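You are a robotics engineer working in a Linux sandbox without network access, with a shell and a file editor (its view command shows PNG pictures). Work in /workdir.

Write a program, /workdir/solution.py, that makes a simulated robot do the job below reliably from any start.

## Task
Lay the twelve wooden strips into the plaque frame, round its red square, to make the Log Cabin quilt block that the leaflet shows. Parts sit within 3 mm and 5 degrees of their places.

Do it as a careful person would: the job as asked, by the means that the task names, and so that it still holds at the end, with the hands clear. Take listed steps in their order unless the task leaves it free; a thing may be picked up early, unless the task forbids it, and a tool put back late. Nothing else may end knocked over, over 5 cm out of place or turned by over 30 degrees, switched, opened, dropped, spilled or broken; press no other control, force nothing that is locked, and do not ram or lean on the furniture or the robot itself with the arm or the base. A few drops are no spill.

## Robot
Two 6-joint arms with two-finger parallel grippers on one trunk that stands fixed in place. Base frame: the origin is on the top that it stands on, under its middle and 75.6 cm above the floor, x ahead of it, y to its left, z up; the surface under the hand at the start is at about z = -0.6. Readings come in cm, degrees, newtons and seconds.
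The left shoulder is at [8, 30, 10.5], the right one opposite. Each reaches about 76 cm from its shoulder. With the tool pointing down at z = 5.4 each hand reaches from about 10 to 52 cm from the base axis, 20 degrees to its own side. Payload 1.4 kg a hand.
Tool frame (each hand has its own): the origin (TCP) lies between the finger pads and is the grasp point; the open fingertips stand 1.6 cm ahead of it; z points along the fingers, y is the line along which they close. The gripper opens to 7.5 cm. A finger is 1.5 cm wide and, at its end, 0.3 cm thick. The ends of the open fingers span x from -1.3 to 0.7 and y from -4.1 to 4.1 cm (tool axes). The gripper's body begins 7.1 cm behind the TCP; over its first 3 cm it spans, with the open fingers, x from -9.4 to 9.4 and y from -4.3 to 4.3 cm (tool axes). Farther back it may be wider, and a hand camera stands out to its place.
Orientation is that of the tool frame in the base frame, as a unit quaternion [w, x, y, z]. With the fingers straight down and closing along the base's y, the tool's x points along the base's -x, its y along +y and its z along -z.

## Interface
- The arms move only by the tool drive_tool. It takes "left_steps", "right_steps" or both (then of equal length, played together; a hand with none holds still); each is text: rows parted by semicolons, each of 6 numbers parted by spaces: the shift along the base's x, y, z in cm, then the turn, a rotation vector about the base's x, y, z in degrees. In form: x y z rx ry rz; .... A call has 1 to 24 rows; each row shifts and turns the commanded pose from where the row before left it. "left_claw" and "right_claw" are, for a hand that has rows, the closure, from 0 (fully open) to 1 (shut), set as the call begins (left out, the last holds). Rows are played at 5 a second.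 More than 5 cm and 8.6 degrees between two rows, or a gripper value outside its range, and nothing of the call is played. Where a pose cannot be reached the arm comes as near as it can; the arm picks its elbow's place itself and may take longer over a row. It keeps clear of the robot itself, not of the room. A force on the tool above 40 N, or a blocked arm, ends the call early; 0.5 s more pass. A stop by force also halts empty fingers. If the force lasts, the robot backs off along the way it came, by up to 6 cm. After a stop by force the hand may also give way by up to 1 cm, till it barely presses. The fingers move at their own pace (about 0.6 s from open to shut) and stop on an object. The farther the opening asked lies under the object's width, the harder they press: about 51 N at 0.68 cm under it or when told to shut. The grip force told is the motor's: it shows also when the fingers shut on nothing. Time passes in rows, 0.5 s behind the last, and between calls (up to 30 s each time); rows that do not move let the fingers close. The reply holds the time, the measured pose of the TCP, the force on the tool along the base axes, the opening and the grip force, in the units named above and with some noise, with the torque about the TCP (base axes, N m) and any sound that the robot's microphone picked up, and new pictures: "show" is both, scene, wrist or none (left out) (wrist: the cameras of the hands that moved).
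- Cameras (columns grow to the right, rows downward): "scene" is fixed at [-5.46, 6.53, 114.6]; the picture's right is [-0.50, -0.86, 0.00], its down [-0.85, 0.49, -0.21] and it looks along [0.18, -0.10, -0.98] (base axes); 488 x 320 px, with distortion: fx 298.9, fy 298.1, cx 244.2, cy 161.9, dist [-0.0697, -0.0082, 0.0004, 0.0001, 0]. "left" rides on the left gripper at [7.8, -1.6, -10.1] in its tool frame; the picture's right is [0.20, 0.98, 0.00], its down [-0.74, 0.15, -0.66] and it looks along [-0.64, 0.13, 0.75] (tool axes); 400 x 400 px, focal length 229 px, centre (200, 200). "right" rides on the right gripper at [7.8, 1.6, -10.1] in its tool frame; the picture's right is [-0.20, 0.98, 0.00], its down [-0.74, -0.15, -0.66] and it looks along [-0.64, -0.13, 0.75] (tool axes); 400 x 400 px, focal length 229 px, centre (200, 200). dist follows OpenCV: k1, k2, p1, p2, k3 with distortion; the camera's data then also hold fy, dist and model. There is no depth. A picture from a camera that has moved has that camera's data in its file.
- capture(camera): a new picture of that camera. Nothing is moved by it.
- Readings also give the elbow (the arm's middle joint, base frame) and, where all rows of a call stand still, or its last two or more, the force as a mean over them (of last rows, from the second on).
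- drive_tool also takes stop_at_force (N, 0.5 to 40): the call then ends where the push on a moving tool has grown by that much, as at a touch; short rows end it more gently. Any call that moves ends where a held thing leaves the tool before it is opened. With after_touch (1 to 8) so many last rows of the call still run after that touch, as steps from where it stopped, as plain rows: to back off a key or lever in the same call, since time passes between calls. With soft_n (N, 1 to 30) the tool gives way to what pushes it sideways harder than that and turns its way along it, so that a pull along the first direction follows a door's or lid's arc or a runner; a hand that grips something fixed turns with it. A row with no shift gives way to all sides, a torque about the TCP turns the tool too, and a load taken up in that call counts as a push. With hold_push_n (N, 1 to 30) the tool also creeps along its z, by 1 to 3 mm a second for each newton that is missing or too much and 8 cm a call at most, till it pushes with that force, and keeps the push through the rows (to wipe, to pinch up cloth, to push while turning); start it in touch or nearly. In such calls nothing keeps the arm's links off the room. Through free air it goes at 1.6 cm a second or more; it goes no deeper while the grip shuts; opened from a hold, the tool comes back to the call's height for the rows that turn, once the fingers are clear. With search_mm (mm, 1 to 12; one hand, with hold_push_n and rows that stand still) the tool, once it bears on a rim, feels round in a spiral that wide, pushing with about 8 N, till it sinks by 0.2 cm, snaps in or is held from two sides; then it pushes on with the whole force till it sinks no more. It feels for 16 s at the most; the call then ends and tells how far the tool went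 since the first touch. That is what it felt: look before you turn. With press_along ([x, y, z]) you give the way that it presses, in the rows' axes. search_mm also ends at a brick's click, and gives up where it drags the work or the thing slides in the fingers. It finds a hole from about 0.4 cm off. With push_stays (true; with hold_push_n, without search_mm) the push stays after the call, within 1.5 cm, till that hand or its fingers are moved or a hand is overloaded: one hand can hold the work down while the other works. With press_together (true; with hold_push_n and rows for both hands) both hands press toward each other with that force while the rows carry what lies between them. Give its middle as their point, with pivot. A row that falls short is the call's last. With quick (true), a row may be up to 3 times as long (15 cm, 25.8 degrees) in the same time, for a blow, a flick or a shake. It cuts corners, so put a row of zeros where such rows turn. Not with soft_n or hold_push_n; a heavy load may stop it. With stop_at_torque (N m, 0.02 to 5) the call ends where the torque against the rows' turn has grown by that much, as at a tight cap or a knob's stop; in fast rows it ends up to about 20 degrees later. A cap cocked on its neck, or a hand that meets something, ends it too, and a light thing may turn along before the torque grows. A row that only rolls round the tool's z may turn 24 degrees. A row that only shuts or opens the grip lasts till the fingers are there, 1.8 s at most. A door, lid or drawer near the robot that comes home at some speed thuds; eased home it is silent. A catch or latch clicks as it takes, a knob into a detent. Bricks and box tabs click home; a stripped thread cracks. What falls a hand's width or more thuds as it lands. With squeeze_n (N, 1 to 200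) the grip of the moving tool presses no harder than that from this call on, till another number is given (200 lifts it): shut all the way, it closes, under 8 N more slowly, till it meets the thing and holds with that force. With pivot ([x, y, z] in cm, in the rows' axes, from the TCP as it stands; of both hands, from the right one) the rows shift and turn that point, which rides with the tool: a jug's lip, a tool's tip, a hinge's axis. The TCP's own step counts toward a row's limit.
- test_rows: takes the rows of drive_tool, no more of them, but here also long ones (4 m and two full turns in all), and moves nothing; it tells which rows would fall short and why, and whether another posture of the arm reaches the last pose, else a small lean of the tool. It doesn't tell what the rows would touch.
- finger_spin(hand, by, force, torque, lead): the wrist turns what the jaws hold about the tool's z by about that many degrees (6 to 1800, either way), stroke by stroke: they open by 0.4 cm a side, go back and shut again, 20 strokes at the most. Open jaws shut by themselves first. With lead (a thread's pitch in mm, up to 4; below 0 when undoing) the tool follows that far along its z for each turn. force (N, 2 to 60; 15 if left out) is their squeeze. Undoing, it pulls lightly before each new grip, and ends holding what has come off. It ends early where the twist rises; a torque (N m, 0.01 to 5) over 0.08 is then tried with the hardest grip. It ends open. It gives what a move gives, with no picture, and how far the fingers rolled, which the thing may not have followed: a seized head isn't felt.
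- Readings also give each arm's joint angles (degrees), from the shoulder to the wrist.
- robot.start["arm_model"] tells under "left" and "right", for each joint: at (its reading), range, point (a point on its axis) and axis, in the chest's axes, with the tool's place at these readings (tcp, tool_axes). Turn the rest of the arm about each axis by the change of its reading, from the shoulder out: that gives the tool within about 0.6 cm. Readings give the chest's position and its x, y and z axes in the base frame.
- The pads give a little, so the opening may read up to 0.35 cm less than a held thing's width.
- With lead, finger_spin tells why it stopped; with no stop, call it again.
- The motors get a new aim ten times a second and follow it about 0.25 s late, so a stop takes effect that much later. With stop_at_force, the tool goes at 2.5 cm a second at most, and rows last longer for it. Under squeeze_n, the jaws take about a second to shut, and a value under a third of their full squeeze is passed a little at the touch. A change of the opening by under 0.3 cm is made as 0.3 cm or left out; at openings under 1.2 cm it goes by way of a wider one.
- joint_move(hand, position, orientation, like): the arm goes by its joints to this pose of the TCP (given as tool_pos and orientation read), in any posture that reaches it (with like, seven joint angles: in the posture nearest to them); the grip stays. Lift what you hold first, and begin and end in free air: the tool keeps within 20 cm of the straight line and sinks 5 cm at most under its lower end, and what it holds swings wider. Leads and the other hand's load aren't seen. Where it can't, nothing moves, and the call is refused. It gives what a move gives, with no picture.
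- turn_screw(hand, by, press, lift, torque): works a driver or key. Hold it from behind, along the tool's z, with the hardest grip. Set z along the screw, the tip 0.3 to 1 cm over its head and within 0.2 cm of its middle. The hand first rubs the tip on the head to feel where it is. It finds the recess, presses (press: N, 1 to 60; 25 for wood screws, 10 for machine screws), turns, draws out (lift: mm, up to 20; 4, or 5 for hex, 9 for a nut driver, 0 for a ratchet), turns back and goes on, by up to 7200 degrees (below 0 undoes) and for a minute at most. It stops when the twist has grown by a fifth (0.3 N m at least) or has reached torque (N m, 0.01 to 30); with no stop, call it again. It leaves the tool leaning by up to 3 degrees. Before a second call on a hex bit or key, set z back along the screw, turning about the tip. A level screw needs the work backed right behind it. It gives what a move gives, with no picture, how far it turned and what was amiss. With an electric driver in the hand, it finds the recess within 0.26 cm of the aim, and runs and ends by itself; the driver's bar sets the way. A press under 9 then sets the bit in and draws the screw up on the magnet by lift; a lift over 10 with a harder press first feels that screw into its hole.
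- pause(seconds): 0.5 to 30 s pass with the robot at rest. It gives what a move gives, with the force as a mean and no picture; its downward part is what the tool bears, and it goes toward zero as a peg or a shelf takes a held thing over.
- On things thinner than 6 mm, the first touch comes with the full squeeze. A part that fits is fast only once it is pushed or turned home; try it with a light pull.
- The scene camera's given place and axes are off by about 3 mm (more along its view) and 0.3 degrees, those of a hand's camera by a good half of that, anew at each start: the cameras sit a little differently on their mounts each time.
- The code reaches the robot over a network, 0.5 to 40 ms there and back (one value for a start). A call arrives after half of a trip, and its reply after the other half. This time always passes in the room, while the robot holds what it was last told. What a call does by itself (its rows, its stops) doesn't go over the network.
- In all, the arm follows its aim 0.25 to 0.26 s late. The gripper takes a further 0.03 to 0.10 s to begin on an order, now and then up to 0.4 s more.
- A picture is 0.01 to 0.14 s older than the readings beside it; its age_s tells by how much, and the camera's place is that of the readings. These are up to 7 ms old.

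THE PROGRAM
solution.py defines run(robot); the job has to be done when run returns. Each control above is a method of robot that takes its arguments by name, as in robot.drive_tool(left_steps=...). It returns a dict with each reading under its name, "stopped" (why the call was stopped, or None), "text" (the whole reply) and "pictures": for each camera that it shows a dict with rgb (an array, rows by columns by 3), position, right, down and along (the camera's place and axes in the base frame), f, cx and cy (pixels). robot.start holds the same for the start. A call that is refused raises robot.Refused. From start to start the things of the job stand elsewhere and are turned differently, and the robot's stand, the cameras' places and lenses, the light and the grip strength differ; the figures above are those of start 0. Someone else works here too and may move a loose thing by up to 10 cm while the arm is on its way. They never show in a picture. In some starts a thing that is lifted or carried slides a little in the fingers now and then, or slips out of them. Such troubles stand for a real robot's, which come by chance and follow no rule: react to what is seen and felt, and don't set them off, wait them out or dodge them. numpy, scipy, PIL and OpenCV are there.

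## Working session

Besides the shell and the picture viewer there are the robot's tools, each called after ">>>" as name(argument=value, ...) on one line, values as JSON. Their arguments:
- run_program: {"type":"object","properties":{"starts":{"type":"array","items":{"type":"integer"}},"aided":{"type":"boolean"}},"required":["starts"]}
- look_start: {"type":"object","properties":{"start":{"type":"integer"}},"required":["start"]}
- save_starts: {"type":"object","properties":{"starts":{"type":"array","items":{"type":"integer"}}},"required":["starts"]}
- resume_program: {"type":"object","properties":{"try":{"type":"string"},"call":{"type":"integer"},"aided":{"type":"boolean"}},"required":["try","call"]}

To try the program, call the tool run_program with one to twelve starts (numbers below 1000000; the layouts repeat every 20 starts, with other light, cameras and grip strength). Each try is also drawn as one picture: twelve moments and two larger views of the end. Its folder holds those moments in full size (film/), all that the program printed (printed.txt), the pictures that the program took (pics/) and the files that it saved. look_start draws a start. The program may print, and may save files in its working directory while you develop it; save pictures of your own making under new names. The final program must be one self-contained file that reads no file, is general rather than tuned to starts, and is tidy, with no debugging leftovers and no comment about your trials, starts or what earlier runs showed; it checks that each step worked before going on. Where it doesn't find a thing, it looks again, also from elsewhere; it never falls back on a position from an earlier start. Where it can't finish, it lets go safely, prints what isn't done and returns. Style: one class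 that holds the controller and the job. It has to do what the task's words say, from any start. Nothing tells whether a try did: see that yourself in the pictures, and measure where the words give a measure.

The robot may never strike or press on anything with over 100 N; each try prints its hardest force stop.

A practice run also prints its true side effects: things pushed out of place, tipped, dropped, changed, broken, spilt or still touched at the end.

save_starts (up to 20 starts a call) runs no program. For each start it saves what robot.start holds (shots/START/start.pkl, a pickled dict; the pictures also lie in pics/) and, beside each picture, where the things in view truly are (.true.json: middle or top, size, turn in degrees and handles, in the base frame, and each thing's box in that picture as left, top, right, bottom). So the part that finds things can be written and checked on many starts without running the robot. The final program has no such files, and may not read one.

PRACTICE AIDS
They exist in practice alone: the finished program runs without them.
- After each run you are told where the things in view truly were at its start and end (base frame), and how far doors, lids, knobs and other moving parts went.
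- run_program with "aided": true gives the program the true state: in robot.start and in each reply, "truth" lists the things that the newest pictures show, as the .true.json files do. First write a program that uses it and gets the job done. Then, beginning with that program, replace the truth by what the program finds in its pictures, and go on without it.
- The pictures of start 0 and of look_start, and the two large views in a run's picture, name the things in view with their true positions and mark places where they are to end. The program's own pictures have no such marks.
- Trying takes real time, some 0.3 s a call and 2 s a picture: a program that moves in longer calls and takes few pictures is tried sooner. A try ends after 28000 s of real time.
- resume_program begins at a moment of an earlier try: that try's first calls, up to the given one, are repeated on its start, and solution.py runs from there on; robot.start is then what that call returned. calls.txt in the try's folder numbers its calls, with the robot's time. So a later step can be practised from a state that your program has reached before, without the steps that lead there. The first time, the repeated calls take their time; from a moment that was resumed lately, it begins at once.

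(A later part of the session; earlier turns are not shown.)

>>> run_program(starts=[18724,46305,71986,138547,229108,305669,442230,518791,637352,724913,886474,951035])

```text
start 18724: the program ran to its end; ended at 809 s after 641 calls; force stops 0; side effects: none; picture: runs/027_start18724/film.png
truly, at the start (base frame, cm): plaque frame middle [36.9, -12.0, 1.1], turned -91.0 degrees; short cream strip middle [30.3, 6.4, 1.1], turned -44.0 degrees; long cream strip middle [28.8, -34.4, 1.1], turned -168.0 degrees; short teal strip middle [12.5, 18.9, 0.3], turned -9.0 degrees; short yellow strip middle [44.2, -32.1, 1.1], turned -9.0 degrees; long yellow strip middle [45.3, 11.8, 1.1], turned -3.0 degrees; short blue strip middle [27.3, -29.3, 1.1], turned -9.0 degrees; long blue strip middle [40.8, -37.6, 1.1], turned -9.0 degrees; short orange strip middle [30.7, 12.6, 1.1], turned -3.0 degrees; long orange strip middle [38.9, -45.3, 1.1], turned 26.0 degrees; short purple strip middle [42.5, 6.0, 1.1], turned -3.0 degrees; long purple strip middle [41.9, 18.0, 1.1], turned -3.0 degrees; doll quilt middle [48.5, 34.6, 1.5], its own corners [[46.0, 38.4, -0.5], [38.8, 25.5, 0.8], [54.0, 25.4, -0.4], [50.4, 43.4, 0.0]], 28% lying open; second strip board middle [34.2, -36.6, -0.1], turned -99.0 degrees; first strip board middle [37.4, 12.2, -0.1], turned -93.0 degrees; log cabin leaflet middle [61.5, -12.6, 12.7], turned -93.0 degrees
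truly, at the end (base frame, cm): plaque frame middle [36.9, -12.0, 1.1], turned -91.0 degrees; short cream strip middle [36.9, -14.4, 1.9], turned 179.0 degrees; long cream strip middle [34.5, -13.2, 1.9], turned -91.0 degrees; short teal strip middle [35.7, -9.6, 1.9], turned 179.0 degrees; long teal strip middle [39.3, -12.1, 1.9], turned -91.0 degrees; short yellow strip middle [36.7, -16.9, 1.9], turned -1.0 degrees; long yellow strip middle [31.9, -13.2, 1.9], turned -91.0 degrees; short blue strip middle [35.7, -7.2, 1.9], turned -1.0 degrees; long blue strip middle [41.7, -12.2, 1.9], turned 89.0 degrees; short orange strip middle [36.8, -19.4, 1.9], turned 179.0 degrees; long orange strip middle [29.5, -13.2, 1.9], turned 89.0 degrees; short purple strip middle [35.7, -4.8, 1.9], turned -1.0 degrees; long purple strip middle [44.2, -12.2, 1.9], turned -91.0 degrees; second strip board middle [34.2, -36.6, -0.1], turned -99.0 degrees; doll quilt middle [48.5, 34.6, 1.5], its own corners [[46.0, 38.4, -0.5], [38.8, 25.5, 0.8], [54.0, 25.4, -0.4], [50.4, 43.4, 0.0]], 28% lying open; first strip board middle [37.4, 12.2, -0.1], turned -93.0 degrees
All twelve strips are in their places.

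start 46305: the program ran to its end; ended at 829 s after 657 calls; force stops 0; side effects: none; picture: runs/027_start46305/film.png
truly, at the start (base frame, cm): plaque frame middle [37.6, -12.2, 1.1], turned -87.0 degrees; short cream strip middle [24.6, 3.1, 1.1], turned 7.0 degrees; long cream strip middle [30.6, -37.5, 1.1], turned 7.0 degrees; short teal strip middle [15.5, 10.7, 0.3], turned 13.0 degrees; long teal strip middle [19.6, -42.9, 0.3], turned 179.0 degrees; short yellow strip middle [49.3, -29.2, 1.1], turned 7.0 degrees; long yellow strip middle [43.2, 11.3, 1.1], turned 7.0 degrees; short blue strip middle [37.6, -32.3, 1.1], turned 101.0 degrees; long blue strip middle [41.8, -45.4, 1.1], turned 98.0 degrees; short orange strip middle [28.7, 9.6, 1.1], turned 7.0 degrees; long orange strip middle [49.9, -45.0, 1.0], turned -49.0 degrees; short purple strip middle [41.5, 5.1, 1.1], turned 7.0 degrees; long purple strip middle [38.9, 16.9, 1.1], turned 7.0 degrees; doll quilt middle [42.5, 34.3, 1.5], its own corners [[39.4, 37.6, -0.5], [34.6, 23.7, 0.7], [49.5, 26.2, -0.5], [42.9, 43.3, 0.0]], 28% lying open; second strip board middle [40.9, -36.3, -0.2], turned -83.0 degrees; first strip board middle [35.4, 10.4, -0.2], turned -83.0 degrees
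truly, at the end (base frame, cm): plaque frame middle [37.6, -12.2, 1.1], turned -87.0 degrees; short cream strip middle [37.8, -14.6, 1.9], turned 3.0 degrees; long cream strip middle [35.3, -13.6, 1.9], turned 93.0 degrees; short teal strip middle [36.3, -9.9, 1.9], turned 3.0 degrees; long teal strip middle [40.1, -12.1, 1.9], turned -87.0 degrees; short yellow strip middle [37.9, -17.1, 1.9], turned 3.0 degrees; long yellow strip middle [32.9, -13.7, 1.9], turned -87.0 degrees; short blue strip middle [36.1, -7.5, 1.9], turned 3.0 degrees; long blue strip middle [42.5, -12.1, 1.9], turned 93.0 degrees; short orange strip middle [38.0, -19.6, 1.9], turned 3.0 degrees; long orange strip middle [30.4, -13.9, 1.9], turned 93.0 degrees; short purple strip middle [36.0, -5.0, 1.9], turned 3.0 degrees; long purple strip middle [45.0, -11.9, 1.9], turned -87.0 degrees; second strip board middle [40.9, -36.3, -0.2], turned -83.0 degrees; doll quilt middle [42.5, 34.3, 1.5], its own corners [[39.4, 37.6, -0.5], [34.6, 23.7, 0.7], [49.5, 26.2, -0.5], [42.9, 43.3, 0.0]], 28% lying open; first strip board middle [35.4, 10.4, -0.2], turned -83.0 degrees
The long blue strip has slipped out of the fingers; looking for it.
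All twelve strips are in their places.

start 71986: the program ran to its end; ended at 861 s after 661 calls; force stops 0; side effects: none; picture: runs/027_start71986/film.png
truly, at the start (base frame, cm): plaque frame middle [36.5, -10.8, 1.6], turned -94.0 degrees; short cream strip middle [27.9, 19.2, 1.6], turned -58.0 degrees; long cream strip middle [27.6, -32.5, 1.6], turned 1.0 degrees; short teal strip middle [14.2, 16.5, 0.8], turned 79.0 degrees; long teal strip middle [22.9, -41.9, 1.3], turned -125.0 degrees; short yellow strip middle [47.0, -26.2, 1.6], turned 1.0 degrees; long yellow strip middle [44.9, 14.8, 1.6], turned 1.0 degrees; short blue strip middle [29.9, -26.5, 1.6], turned 1.0 degrees; long blue strip middle [44.6, -32.2, 1.6], turned 1.0 degrees; short orange strip middle [30.3, 14.5, 1.6], turned 1.0 degrees; long orange strip middle [40.3, -42.9, 1.4], turned 35.0 degrees; short purple strip middle [26.0, 5.0, 1.5], turned 14.0 degrees; long purple strip middle [41.1, 20.7, 1.6], turned 1.0 degrees; second strip board middle [37.9, -32.3, 0.3], turned -89.0 degrees; doll quilt middle [46.4, 37.8, 2.0], its own corners [[43.7, 41.3, 0.0], [37.5, 28.0, 1.2], [52.6, 29.0, 0.0], [47.7, 46.7, 0.4]], 28% lying open; first strip board middle [37.0, 14.7, 0.3], turned -89.0 degrees
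truly, at the end (base frame, cm): plaque frame middle [36.5, -10.8, 1.6], turned -94.0 degrees; short cream strip middle [36.3, -13.2, 2.4], turned 176.0 degrees; long cream strip middle [34.0, -11.8, 2.4], turned 86.0 degrees; short teal strip middle [35.5, -8.3, 2.4], turned -4.0 degrees; long teal strip middle [38.9, -11.0, 2.4], turned -94.0 degrees; short yellow strip middle [36.1, -15.6, 2.4], turned -4.0 degrees; long yellow strip middle [31.5, -11.7, 2.4], turned -95.0 degrees; short blue strip middle [35.6, -5.9, 2.4], turned -4.0 degrees; long blue strip middle [41.3, -11.2, 2.4], turned 86.0 degrees; short orange strip middle [35.9, -18.1, 2.4], turned 176.0 degrees; long orange strip middle [29.0, -11.5, 2.4], turned 86.0 degrees; short purple strip middle [35.8, -3.4, 2.4], turned -5.0 degrees; long purple strip middle [43.7, -11.3, 2.4], turned -94.0 degrees; second strip board middle [37.9, -32.3, 0.3], turned -89.0 degrees; doll quilt middle [46.4, 37.8, 2.0], its own corners [[43.7, 41.3, 0.0], [37.5, 28.0, 1.2], [52.6, 29.0, 0.0], [47.7, 46.7, 0.4]], 28% lying open; first strip board middle [37.0, 14.7, 0.3], turned -89.0 degrees
The long purple strip has slipped out of the fingers; looking for it.
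All twelve strips are in their places.

start 138547: the program ran to its end; ended at 720 s after 556 calls; force stops 0; side effects: none; picture: runs/027_start138547/film.png
truly, at the start (base frame, cm): plaque frame middle [29.7, -22.0, 1.5], turned -91.0 degrees; short cream strip middle [24.8, -2.8, 1.5], turned 64.0 degrees; short teal strip middle [18.7, 18.0, 0.7], turned 72.0 degrees; long teal strip middle [20.4, -54.9, 1.4], turned -109.0 degrees; short yellow strip middle [45.3, -36.9, 1.5], turned -96.0 degrees; long yellow strip middle [41.2, 1.3, 1.5], turned -1.0 degrees; short blue strip middle [26.3, -37.9, 1.5], turned 146.0 degrees; long blue strip middle [39.0, -45.7, 1.5], turned -1.0 degrees; short orange strip middle [26.5, 1.6, 1.5], turned -1.0 degrees; long orange strip middle [36.3, -56.5, 1.3], turned 117.0 degrees; short purple strip middle [38.6, -4.7, 1.5], turned -1.0 degrees; long purple strip middle [37.6, 7.3, 1.5], turned -1.0 degrees; doll quilt middle [43.6, 24.1, 1.9], its own corners [[41.0, 27.8, -0.1], [34.3, 14.7, 1.2], [49.4, 15.2, 0.0], [45.2, 33.0, 0.4]], 28% lying open; log cabin leaflet middle [58.5, -21.8, 13.1], turned -91.0 degrees; second strip board middle [32.3, -45.6, 0.3], turned -91.0 degrees; first strip board middle [33.2, 1.4, 0.3], turned -91.0 degrees
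truly, at the end (base frame, cm): plaque frame middle [29.7, -22.0, 1.5], turned -91.0 degrees; short cream strip middle [29.7, -24.4, 2.3], turned -91.0 degrees; long cream strip middle [27.3, -23.2, 2.3], turned -91.0 degrees; short teal strip middle [28.6, -19.6, 2.3], turned -1.0 degrees; long teal strip middle [32.2, -22.1, 2.3], turned 89.0 degrees; short yellow strip middle [29.6, -26.9, 2.3], turned 179.0 degrees; long yellow strip middle [24.9, -23.1, 2.3], turned 89.0 degrees; short blue strip middle [28.6, -17.1, 2.3], turned 179.0 degrees; long blue strip middle [34.6, -22.2, 2.3], turned 89.0 degrees; short orange strip middle [29.5, -29.4, 2.3], turned -1.0 degrees; long orange strip middle [22.4, -23.1, 2.3], turned -92.0 degrees; short purple strip middle [28.6, -14.7, 2.3], turned -1.0 degrees; long purple strip middle [37.1, -22.1, 2.3], turned 89.0 degrees; second strip board middle [32.3, -45.6, 0.3], turned -91.0 degrees; doll quilt middle [43.6, 24.1, 1.9], its own corners [[41.0, 27.8, -0.1], [34.3, 14.7, 1.2], [49.4, 15.2, 0.0], [45.2, 33.0, 0.4]], 28% lying open; log cabin leaflet middle [58.5, -21.8, 13.1], turned -91.0 degrees
The long teal strip has slipped out of the fingers; looking for it.
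All twelve strips are in their places.

start 229108: the program ran to its end; ended at 740 s after 577 calls; force stops 0; side effects: none; picture: runs/027_start229108/film.png
truly, at the start (base frame, cm): plaque frame middle [31.3, -15.5, 1.4], turned -88.0 degrees; short cream strip middle [25.5, 0.4, 1.4], turned 175.0 degrees; long cream strip middle [30.1, -44.7, 1.4], turned 108.0 degrees; short teal strip middle [9.4, 15.2, 0.6], turned 26.0 degrees; long teal strip middle [21.3, -45.6, 1.3], turned -5.0 degrees; short yellow strip middle [44.2, -32.6, 1.4], turned 2.0 degrees; long yellow strip middle [39.6, 8.9, 1.4], turned -14.0 degrees; short blue strip middle [27.3, -30.5, 1.4], turned -21.0 degrees; long blue strip middle [42.0, -38.6, 1.4], turned 2.0 degrees; short orange strip middle [26.7, 7.8, 1.4], turned 2.0 degrees; long orange strip middle [39.7, -49.9, 1.2], turned 141.0 degrees; short purple strip middle [39.1, 2.3, 1.4], turned 2.0 degrees; long purple strip middle [37.4, 14.2, 1.4], turned 2.0 degrees; doll quilt middle [42.4, 31.3, 1.8], its own corners [[39.6, 34.9, -0.2], [33.6, 21.4, 1.0], [48.7, 22.7, -0.2], [43.5, 40.3, 0.3]], 28% lying open; second strip board middle [35.3, -38.9, 0.1], turned -88.0 degrees; log cabin leaflet middle [59.9, -21.2, 13.0], turned -88.0 degrees
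truly, at the end (base frame, cm): plaque frame middle [31.3, -15.5, 1.4], turned -88.0 degrees; short cream strip middle [31.4, -17.9, 2.2], turned 2.0 degrees; long cream strip middle [29.0, -16.9, 2.2], turned -88.0 degrees; short teal strip middle [30.1, -13.2, 2.2], turned -178.0 degrees; long teal strip middle [33.8, -15.5, 2.2], turned 92.0 degrees; short yellow strip middle [31.5, -20.4, 2.2], turned 2.0 degrees; long yellow strip middle [26.6, -17.0, 2.2], turned 92.0 degrees; short blue strip middle [29.9, -10.8, 2.2], turned 2.0 degrees; long blue strip middle [36.2, -15.5, 2.2], turned 92.0 degrees; short orange strip middle [31.6, -22.9, 2.2], turned 2.0 degrees; long orange strip middle [24.1, -17.1, 2.2], turned -88.0 degrees; short purple strip middle [29.8, -8.3, 2.2], turned 2.0 degrees; long purple strip middle [38.6, -15.3, 2.2], turned -88.0 degrees; second strip board middle [35.3, -38.9, 0.1], turned -88.0 degrees; doll quilt middle [42.4, 31.3, 1.8], its own corners [[39.6, 34.9, -0.2], [33.6, 21.4, 1.0], [48.7, 22.7, -0.2], [43.5, 40.3, 0.3]], 28% lying open; first strip board middle [33.4, 8.1, 0.1], turned -88.0 degrees
All twelve strips are in their places.

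start 305669: the program ran to its end; ended at 635 s after 505 calls; force stops 0; side effects: none; picture: runs/027_start305669/film.png
truly, at the start (base frame, cm): plaque frame middle [36.1, -21.8, 0.8], turned -86.0 degrees; short cream strip middle [26.2, -5.0, 0.8], turned 4.0 degrees; long cream strip middle [30.5, -45.8, 0.8], turned 4.0 degrees; short teal strip middle [21.7, 17.1, 0.0], turned 3.0 degrees; long teal strip middle [33.7, -56.4, 0.5], turned 29.0 degrees; short yellow strip middle [50.5, -37.6, 0.8], turned 147.0 degrees; long yellow strip middle [45.2, 2.4, 0.8], turned 4.0 degrees; short blue strip middle [37.3, -37.8, 0.8], turned -36.0 degrees; long blue strip middle [47.5, -44.5, 0.8], turned 4.0 degrees; short orange strip middle [30.6, 1.3, 0.8], turned 4.0 degrees; long orange strip middle [47.1, -54.0, 0.8], turned -158.0 degrees; short purple strip middle [38.0, -6.2, 0.8], turned -156.0 degrees; long purple strip middle [41.1, 8.1, 0.8], turned 4.0 degrees; doll quilt middle [45.4, 25.4, 1.3], its own corners [[42.5, 28.8, -0.7], [37.1, 15.1, 0.5], [52.1, 17.0, -0.7], [46.2, 34.4, -0.3]], 28% lying open; second strip board middle [40.9, -45.0, -0.4], turned -86.0 degrees; log cabin leaflet middle [65.1, -19.8, 12.4], turned -85.0 degrees
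truly, at the end (base frame, cm): plaque frame middle [39.0, -21.0, 0.8], turned -85.0 degrees; short cream strip middle [39.2, -23.4, 1.6], turned 4.0 degrees; long cream strip middle [36.7, -22.4, 1.6], turned 94.0 degrees; short teal strip middle [37.6, -18.7, 1.6], turned -176.0 degrees; long teal strip middle [41.4, -20.9, 1.6], turned 94.0 degrees; short yellow strip middle [39.3, -25.9, 1.6], turned -176.0 degrees; long yellow strip middle [34.2, -22.7, 1.6], turned 94.0 degrees; short blue strip middle [37.4, -16.3, 1.6], turned 4.0 degrees; long blue strip middle [43.8, -20.7, 1.6], turned 94.0 degrees; short orange strip middle [39.5, -28.4, 1.6], turned 4.0 degrees; long orange strip middle [31.8, -22.9, 1.6], turned -86.0 degrees; short purple strip middle [37.2, -13.9, 1.6], turned -176.0 degrees; long purple strip middle [46.3, -20.5, 1.6], turned 95.0 degrees; second strip board middle [40.8, -45.0, -0.4], turned -86.0 degrees; doll quilt middle [45.4, 25.4, 1.3], its own corners [[42.5, 28.8, -0.7], [37.1, 15.1, 0.5], [52.1, 17.0, -0.7], [46.2, 34.4, -0.3]], 28% lying open; first strip board middle [37.3, 1.8, -0.4], turned -86.0 degrees
All twelve strips are in their places.

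start 442230: the program ran to its end; ended at 766 s after 599 calls; force stops 0; side effects: none; picture: runs/027_start442230/film.png
truly, at the start (base frame, cm): plaque frame middle [36.4, -16.5, 0.9], turned -88.0 degrees; short cream strip middle [31.9, 0.2, 0.9], turned 21.0 degrees; long cream strip middle [35.0, -52.6, 0.1], turned -31.0 degrees; short teal strip middle [14.7, 16.7, 0.1], turned -88.0 degrees; long teal strip middle [13.4, -44.1, 0.1], turned 167.0 degrees; short yellow strip middle [45.2, -35.4, 0.9], turned -1.0 degrees; long yellow strip middle [44.7, 5.6, 0.9], turned -1.0 degrees; short blue strip middle [28.2, -35.1, 0.9], turned -1.0 degrees; long blue strip middle [37.8, -40.2, 0.9], turned -9.0 degrees; short orange strip middle [27.5, 13.1, 0.9], turned 111.0 degrees; long orange strip middle [41.3, -47.4, 0.9], turned -1.0 degrees; short purple strip middle [42.2, -0.4, 0.9], turned -1.0 degrees; long purple strip middle [41.1, 11.6, 0.9], turned -1.0 degrees; doll quilt middle [47.1, 28.5, 1.3], its own corners [[44.5, 32.1, -0.7], [37.8, 19.0, 0.5], [52.9, 19.5, -0.7], [48.7, 37.3, -0.3]], 28% lying open; second strip board middle [36.0, -41.3, -0.4], turned -91.0 degrees; log cabin leaflet middle [61.8, -18.2, 12.5], turned -91.0 degrees
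truly, at the end (base frame, cm): plaque frame middle [36.4, -16.5, 0.9], turned -88.0 degrees; short cream strip middle [36.5, -18.9, 1.7], turned 2.0 degrees; long cream strip middle [34.0, -17.8, 1.7], turned 92.0 degrees; short teal strip middle [35.1, -14.1, 1.7], turned -178.0 degrees; long teal strip middle [38.8, -16.4, 1.7], turned -88.0 degrees; short yellow strip middle [36.5, -21.4, 1.7], turned 2.0 degrees; long yellow strip middle [31.6, -17.9, 1.7], turned -89.0 degrees; short blue strip middle [35.0, -11.7, 1.7], turned 2.0 degrees; long blue strip middle [41.2, -16.4, 1.7], turned 92.0 degrees; short orange strip middle [36.5, -23.9, 1.7], turned 2.0 degrees; long orange strip middle [29.1, -18.0, 1.7], turned 92.0 degrees; short purple strip middle [34.9, -9.3, 1.7], turned 2.0 degrees; long purple strip middle [43.6, -16.3, 1.7], turned -88.0 degrees; second strip board middle [36.0, -41.3, -0.4], turned -91.0 degrees; doll quilt middle [47.1, 28.5, 1.3], its own corners [[44.5, 32.1, -0.7], [37.8, 19.0, 0.5], [52.9, 19.5, -0.7], [48.7, 37.3, -0.3]], 28% lying open; first strip board middle [36.8, 5.7, -0.4], turned -91.0 degrees
All twelve strips are in their places.

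start 518791: the program ran to its end; ended at 698 s after 546 calls; force stops 0; side effects: none; picture: runs/027_start518791/film.png
truly, at the start (base frame, cm): plaque frame middle [32.0, -17.0, 0.9], turned -95.0 degrees; short cream strip middle [24.3, -0.1, 0.9], turned 90.0 degrees; long cream strip middle [37.8, -32.0, 0.9], turned -93.0 degrees; short teal strip middle [11.5, 10.9, 0.1], turned 26.0 degrees; long teal strip middle [5.8, -45.3, 0.1], turned 15.0 degrees; short yellow strip middle [45.3, -33.9, 0.9], turned -98.0 degrees; long yellow strip middle [44.9, 5.5, 0.9], turned -5.0 degrees; short blue strip middle [22.8, -35.5, 0.9], turned 142.0 degrees; long blue strip middle [37.5, -41.5, 0.9], turned -11.0 degrees; short orange strip middle [30.3, 6.7, 0.9], turned -5.0 degrees; long orange strip middle [32.1, -47.7, 0.9], turned -10.0 degrees; short purple strip middle [37.6, -2.3, 0.9], turned -180.0 degrees; long purple strip middle [41.8, 11.8, 0.9], turned -5.0 degrees; doll quilt middle [48.8, 28.1, 1.3], its own corners [[46.5, 32.0, -0.7], [38.9, 19.3, 0.5], [54.0, 18.8, -0.7], [51.1, 36.9, -0.3]], 28% lying open; second strip board middle [33.4, -40.4, -0.4], turned -93.0 degrees; log cabin leaflet middle [60.3, -19.5, 12.5], turned -95.0 degrees
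truly, at the end (base frame, cm): plaque frame middle [32.0, -17.0, 0.9], turned -95.0 degrees; short cream strip middle [31.8, -19.4, 1.7], turned -5.0 degrees; long cream strip middle [29.5, -18.0, 1.7], turned -95.0 degrees; short teal strip middle [31.0, -14.5, 1.7], turned -5.0 degrees; long teal strip middle [34.4, -17.3, 1.7], turned -95.0 degrees; short yellow strip middle [31.5, -21.9, 1.7], turned 175.0 degrees; long yellow strip middle [27.0, -17.9, 1.7], turned -95.0 degrees; short blue strip middle [31.2, -12.1, 1.7], turned 175.0 degrees; long blue strip middle [36.8, -17.5, 1.7], turned 85.0 degrees; short orange strip middle [31.2, -24.4, 1.7], turned -5.0 degrees; long orange strip middle [24.5, -17.6, 1.7], turned 85.0 degrees; short purple strip middle [31.3, -9.6, 1.7], turned 175.0 degrees; long purple strip middle [39.2, -17.6, 1.7], turned -95.0 degrees; second strip board middle [33.4, -40.4, -0.4], turned -93.0 degrees; doll quilt middle [48.8, 28.1, 1.3], its own corners [[46.5, 32.0, -0.7], [38.9, 19.3, 0.5], [54.0, 18.8, -0.7], [51.1, 36.9, -0.3]], 28% lying open; first strip board middle [37.0, 6.2, -0.4], turned -95.0 degrees
All twelve strips are in their places.

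start 637352: the program ran to its end; ended at 747 s after 569 calls; force stops 0; side effects: none; picture: runs/027_start637352/film.png
truly, at the start (base frame, cm): plaque frame middle [37.2, -16.2, 0.9], turned -80.0 degrees; short cream strip middle [27.6, -0.5, 0.9], turned -26.0 degrees; long cream strip middle [29.0, -40.4, 0.9], turned 6.0 degrees; short teal strip middle [21.2, 14.3, 0.9], turned 100.0 degrees; long teal strip middle [30.0, -46.7, 0.9], turned -22.0 degrees; short yellow strip middle [47.9, -32.5, 0.9], turned 6.0 degrees; long yellow strip middle [42.5, 8.2, 0.9], turned 6.0 degrees; short blue strip middle [33.6, -32.9, 0.9], turned -168.0 degrees; long blue strip middle [46.0, -38.7, 0.9], turned 6.0 degrees; short orange strip middle [28.0, 6.7, 0.9], turned 6.0 degrees; long orange strip middle [42.6, -45.3, 0.9], turned 169.0 degrees; short purple strip middle [40.7, 2.0, 0.9], turned 6.0 degrees; long purple strip middle [38.3, 13.8, 0.9], turned 6.0 degrees; doll quilt middle [42.2, 31.2, 1.4], its own corners [[39.2, 34.5, -0.6], [34.1, 20.7, 0.6], [49.0, 23.0, -0.6], [42.7, 40.2, -0.2]], 28% lying open; second strip board middle [39.4, -39.4, -0.3], turned -84.0 degrees; first strip board middle [34.7, 7.4, -0.3], turned -84.0 degrees
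truly, at the end (base frame, cm): plaque frame middle [37.2, -16.2, 0.9], turned -80.0 degrees; short cream strip middle [37.5, -18.6, 1.7], turned -170.0 degrees; long cream strip middle [35.0, -17.9, 1.7], turned 100.0 degrees; short teal strip middle [35.5, -14.1, 1.7], turned 10.0 degrees; long teal strip middle [39.5, -15.8, 1.7], turned 100.0 degrees; short yellow strip middle [37.9, -21.1, 1.7], turned 10.0 degrees; long yellow strip middle [32.5, -18.4, 1.7], turned 100.0 degrees; short blue strip middle [35.0, -11.7, 1.7], turned -170.0 degrees; long blue strip middle [41.9, -15.5, 1.7], turned 100.0 degrees; short orange strip middle [38.4, -23.5, 1.7], turned 10.0 degrees; long orange strip middle [30.1, -18.8, 1.7], turned -80.0 degrees; short purple strip middle [34.6, -9.3, 1.7], turned 10.0 degrees; long purple strip middle [44.4, -14.9, 1.7], turned -80.0 degrees; second strip board middle [39.4, -39.4, -0.3], turned -84.0 degrees; doll quilt middle [42.2, 31.2, 1.4], its own corners [[39.2, 34.5, -0.6], [34.1, 20.7, 0.6], [49.0, 23.0, -0.6], [42.7, 40.2, -0.2]], 28% lying open; first strip board middle [34.7, 7.4, -0.3], turned -84.0 degrees
All twelve strips are in their places.

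start 724913: the program ran to its end; ended at 754 s after 605 calls; force stops 0; side effects: none; picture: runs/027_start724913/film.png
truly, at the start (base frame, cm): plaque frame middle [31.0, -14.0, 0.9], turned -83.0 degrees; short cream strip middle [23.7, 3.5, 0.9], turned 100.0 degrees; long cream strip middle [23.4, -39.8, 0.9], turned 3.0 degrees; short teal strip middle [8.4, 16.4, 0.1], turned -32.0 degrees; long teal strip middle [14.3, -47.8, 0.1], turned -45.0 degrees; short yellow strip middle [42.5, -32.7, 0.9], turned 3.0 degrees; long yellow strip middle [37.4, 9.5, 0.9], turned 5.0 degrees; short blue strip middle [24.5, -30.8, 0.9], turned 166.0 degrees; long blue strip middle [40.4, -38.8, 0.9], turned 3.0 degrees; short orange strip middle [22.8, 8.2, 0.9], turned 5.0 degrees; long orange strip middle [39.6, -44.9, 0.9], turned 3.0 degrees; short purple strip middle [35.5, 3.4, 0.9], turned 5.0 degrees; long purple strip middle [29.3, 14.5, 0.9], turned -164.0 degrees; doll quilt middle [37.2, 32.6, 1.3], its own corners [[34.2, 35.9, -0.7], [29.0, 22.1, 0.5], [44.0, 24.3, -0.7], [37.9, 41.5, -0.3]], 28% lying open; second strip board middle [33.7, -39.2, -0.4], turned -87.0 degrees; log cabin leaflet middle [57.0, -12.3, 12.5], turned -85.0 degrees
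truly, at the end (base frame, cm): plaque frame middle [31.0, -14.0, 0.9], turned -83.0 degrees; short cream strip middle [31.3, -16.3, 1.7], turned 97.0 degrees; long cream strip middle [28.8, -15.4, 1.7], turned 97.0 degrees; short teal strip middle [29.6, -11.7, 1.7], turned -173.0 degrees; long teal strip middle [33.5, -13.7, 1.7], turned 97.0 degrees; short yellow strip middle [31.6, -18.8, 1.7], turned 7.0 degrees; long yellow strip middle [26.4, -15.8, 1.7], turned 97.0 degrees; short blue strip middle [29.2, -9.3, 1.7], turned -173.0 degrees; long blue strip middle [35.9, -13.4, 1.7], turned 97.0 degrees; short orange strip middle [31.9, -21.3, 1.7], turned 7.0 degrees; long orange strip middle [23.9, -16.1, 1.7], turned 97.0 degrees; short purple strip middle [28.9, -6.9, 1.7], turned 7.0 degrees; long purple strip middle [38.3, -13.1, 1.7], turned -83.0 degrees; second strip board middle [33.7, -39.2, -0.4], turned -87.0 degrees; doll quilt middle [37.2, 32.6, 1.3], its own corners [[34.2, 35.9, -0.7], [29.0, 22.1, 0.5], [44.0, 24.3, -0.7], [37.9, 41.5, -0.3]], 28% lying open; first strip board middle [29.5, 8.8, -0.4], turned -85.0 degrees
The long yellow strip has slid down in the fingers; putting it back.
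The long yellow strip has slid down in the fingers; putting it back.
The long yellow strip has slid down in the fingers; putting it back.
All twelve strips are in their places.

start 886474: the program ran to its end; ended at 673 s after 528 calls; force stops 0; side effects: none; picture: runs/027_start886474/film.png
truly, at the start (base frame, cm): plaque frame middle [31.9, -18.2, 0.9], turned -85.0 degrees; short cream strip middle [21.1, -4.0, 0.7], turned -146.0 degrees; long cream strip middle [40.0, -51.8, 0.5], turned 172.0 degrees; short teal strip middle [11.3, 12.5, 0.1], turned -147.0 degrees; long teal strip middle [23.0, -51.1, 0.8], turned 46.0 degrees; short yellow strip middle [43.5, -35.3, 0.9], turned 0.0 degrees; long yellow strip middle [42.1, 5.7, 0.9], turned 0.0 degrees; short blue strip middle [26.4, -35.4, 0.9], turned 0.0 degrees; long blue strip middle [41.0, -41.3, 0.9], turned 0.0 degrees; short orange strip middle [27.5, 5.7, 0.9], turned 0.0 degrees; long orange strip middle [39.8, -47.3, 0.9], turned 0.0 degrees; short purple strip middle [40.1, -2.6, 0.9], turned -1.0 degrees; long purple strip middle [37.9, 13.3, 0.9], turned -6.0 degrees; doll quilt middle [43.9, 28.6, 1.4], its own corners [[41.3, 32.2, -0.6], [34.9, 19.0, 0.6], [50.0, 19.8, -0.6], [45.4, 37.5, -0.2]], 28% lying open; second strip board middle [34.3, -41.3, -0.3], turned -90.0 degrees; log cabin leaflet middle [59.5, -20.3, 12.5], turned -91.0 degrees
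truly, at the end (base frame, cm): plaque frame middle [31.9, -18.2, 0.9], turned -85.0 degrees; short cream strip middle [32.1, -20.6, 1.7], turned 95.0 degrees; long cream strip middle [29.6, -19.6, 1.7], turned -85.0 degrees; short teal strip middle [30.6, -15.9, 1.7], turned -175.0 degrees; long teal strip middle [34.4, -18.0, 1.7], turned 95.0 degrees; short yellow strip middle [32.3, -23.0, 1.7], turned 5.0 degrees; long yellow strip middle [27.2, -19.8, 1.7], turned 94.0 degrees; short blue strip middle [30.3, -13.5, 1.7], turned 5.0 degrees; long blue strip middle [36.8, -17.9, 1.7], turned 95.0 degrees; short orange strip middle [32.5, -25.5, 1.7], turned 5.0 degrees; long orange strip middle [24.7, -20.0, 1.7], turned 95.0 degrees; short purple strip middle [30.1, -11.0, 1.7], turned 4.0 degrees; long purple strip middle [39.2, -17.6, 1.7], turned -85.0 degrees; second strip board middle [34.3, -41.3, -0.3], turned -90.0 degrees; doll quilt middle [43.9, 28.6, 1.4], its own corners [[41.3, 32.2, -0.6], [34.9, 19.0, 0.6], [50.0, 19.8, -0.6], [45.4, 37.5, -0.2]], 28% lying open; first strip board middle [34.2, 5.7, -0.3], turned -90.0 degrees
All twelve strips are in their places.

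start 951035: the program ran to its end; ended at 689 s after 537 calls; force stops 0; side effects: none; picture: runs/027_start951035/film.png
truly, at the start (base frame, cm): plaque frame middle [26.6, -21.2, 1.1], turned -91.0 degrees; short cream strip middle [15.0, -4.7, 0.7], turned 2.0 degrees; long cream strip middle [22.4, -46.1, 1.1], turned 137.0 degrees; short teal strip middle [8.9, 2.9, 0.3], turned 44.0 degrees; long teal strip middle [0.6, -48.2, 0.3], turned -3.0 degrees; short yellow strip middle [34.4, -36.5, 0.8], turned -173.0 degrees; long yellow strip middle [38.6, -0.1, 1.1], turned -3.0 degrees; short blue strip middle [20.8, -40.3, 1.1], turned -3.0 degrees; long blue strip middle [35.1, -47.0, 1.1], turned -3.0 degrees; short orange strip middle [23.9, 0.6, 1.1], turned -3.0 degrees; long orange strip middle [34.2, -58.2, 0.9], turned 128.0 degrees; short purple strip middle [33.1, -5.5, 1.1], turned 164.0 degrees; long purple strip middle [35.2, 6.0, 1.1], turned -3.0 degrees; doll quilt middle [41.6, 22.7, 1.6], its own corners [[39.1, 26.4, -0.4], [32.0, 13.5, 0.8], [47.2, 13.5, -0.4], [43.5, 31.5, 0.0]], 28% lying open; second strip board middle [28.4, -46.7, -0.1], turned -93.0 degrees; first strip board middle [30.6, 0.2, -0.1], turned -93.0 degrees
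truly, at the end (base frame, cm): plaque frame middle [26.6, -21.2, 1.1], turned -91.0 degrees; short cream strip middle [26.6, -23.6, 1.9], turned -91.0 degrees; long cream strip middle [24.2, -22.5, 1.9], turned -91.0 degrees; short teal strip middle [25.5, -18.8, 1.9], turned -1.0 degrees; long teal strip middle [29.1, -21.4, 1.9], turned -91.0 degrees; short yellow strip middle [26.6, -26.2, 1.9], turned 179.0 degrees; long yellow strip middle [21.8, -22.5, 1.9], turned 89.0 degrees; short blue strip middle [25.5, -16.4, 1.9], turned -1.0 degrees; long blue strip middle [31.5, -21.4, 1.9], turned 89.0 degrees; short orange strip middle [26.5, -28.6, 1.9], turned 179.0 degrees; long orange strip middle [19.3, -22.4, 1.9], turned -91.0 degrees; short purple strip middle [25.5, -13.9, 1.9], turned 179.0 degrees; long purple strip middle [33.9, -21.3, 1.9], turned 89.0 degrees; second strip board middle [28.4, -46.7, -0.1], turned -93.0 degrees; doll quilt middle [41.6, 22.7, 1.6], its own corners [[39.1, 26.4, -0.4], [32.0, 13.5, 0.8], [47.2, 13.5, -0.4], [43.5, 31.5, 0.0]], 28% lying open; log cabin leaflet middle [55.0, -24.4, 12.7], turned -93.0 degrees
All twelve strips are in their places.
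```

```bash
cd /workdir && cat > err.py <<'E'
import sys,numpy as np
C=np.array([(0,-1),(-1,-.5),(-.5,1),(1,0),(0,-2),(-2,-.5),(-.5,2),(2,0),(0,-3),(-3,-.5),(-.5,3),(3,0)])@[2.45,2.45j]
for l in sys.stdin:
    n,x,y,a,*v=map(float,l.split()); p=np.reshape(v,(12,2))@[1,1j]; a=(a+45)%90-45
    print(int(n),'worst mm %.1f'%(10*abs(p-(x+1j*y)-C*np.exp(1j*np.radians(a))).max()),end='; ')
E
python3 err.py <<'E'
18724 36.9 -12.0 -91 36.9 -14.4 34.5 -13.2 35.7 -9.6 39.3 -12.1 36.7 -16.9 31.9 -13.2 35.7 -7.2 41.7 -12.2 36.8 -19.4 29.5 -13.2 35.7 -4.8 44.2 -12.2
46305 37.6 -12.2 -87 37.8 -14.6 35.3 -13.6 36.3 -9.9 40.1 -12.1 37.9 -17.1 32.9 -13.7 36.1 -7.5 42.5 -12.1 38.0 -19.6 30.4 -13.9 36.0 -5.0 45.0 -11.9
71986 36.5 -10.8 -94 36.3 -13.2 34.0 -11.8 35.5 -8.3 38.9 -11.0 36.1 -15.6 31.5 -11.7 35.6 -5.9 41.3 -11.2 35.9 -18.1 29.0 -11.5 35.8 -3.4 43.7 -11.3
138547 29.7 -22.0 -91 29.7 -24.4 27.3 -23.2 28.6 -19.6 32.2 -22.1 29.6 -26.9 24.9 -23.1 28.6 -17.1 34.6 -22.2 29.5 -29.4 22.4 -23.1 28.6 -14.7 37.1 -22.1
229108 31.3 -15.5 -88 31.4 -17.9 29.0 -16.9 30.1 -13.2 33.8 -15.5 31.5 -20.4 26.6 -17.0 29.9 -10.8 36.2 -15.5 31.6 -22.9 24.1 -17.1 29.8 -8.3 38.6 -15.3
305669 39.0 -21.0 -85 39.2 -23.4 36.7 -22.4 37.6 -18.7 41.4 -20.9 39.3 -25.9 34.2 -22.7 37.4 -16.3 43.8 -20.7 39.5 -28.4 31.8 -22.9 37.2 -13.9 46.3 -20.5
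442230 36.4 -16.5 -88 36.5 -18.9 34.0 -17.8 35.1 -14.1 38.8 -16.4 36.5 -21.4 31.6 -17.9 35.0 -11.7 41.2 -16.4 36.5 -23.9 29.1 -18.0 34.9 -9.3 43.6 -16.3
518791 32.0 -17.0 -95 31.8 -19.4 29.5 -18.0 31.0 -14.5 34.4 -17.3 31.5 -21.9 27.0 -17.9 31.2 -12.1 36.8 -17.5 31.2 -24.4 24.5 -17.6 31.3 -9.6 39.2 -17.6
637352 37.2 -16.2 -80 37.5 -18.6 35.0 -17.9 35.5 -14.1 39.5 -15.8 37.9 -21.1 32.5 -18.4 35.0 -11.7 41.9 -15.5 38.4 -23.5 30.1 -18.8 34.6 -9.3 44.4 -14.9
724913 31.0 -14.0 -83 31.3 -16.3 28.8 -15.4 29.6 -11.7 33.5 -13.7 31.6 -18.8 26.4 -15.8 29.2 -9.3 35.9 -13.4 31.9 -21.3 23.9 -16.1 28.9 -6.9 38.3 -13.1
886474 31.9 -18.2 -85 32.1 -20.6 29.6 -19.6 30.6 -15.9 34.4 -18.0 32.3 -23.0 27.2 -19.8 30.3 -13.5 36.8 -17.9 32.5 -25.5 24.7 -20.0 30.1 -11.0 39.2 -17.6
951035 26.6 -21.2 -91 26.6 -23.6 24.2 -22.5 25.5 -18.8 29.1 -21.4 26.6 -26.2 21.8 -22.5 25.5 -16.4 31.5 -21.4 26.5 -28.6 19.3 -22.4 25.5 -13.9 33.9 -21.3
E
cmp solution.py solution_027.py
```

```text
18724 worst mm 2.0; 46305 worst mm 1.6; 71986 worst mm 1.3; 138547 worst mm 1.3; 229108 worst mm 1.9; 305669 worst mm 1.6; 442230 worst mm 1.7; 518791 worst mm 1.8; 637352 worst mm 2.0; 724913 worst mm 1.4; 886474 worst mm 1.4; 951035 worst mm 2.0; 
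```

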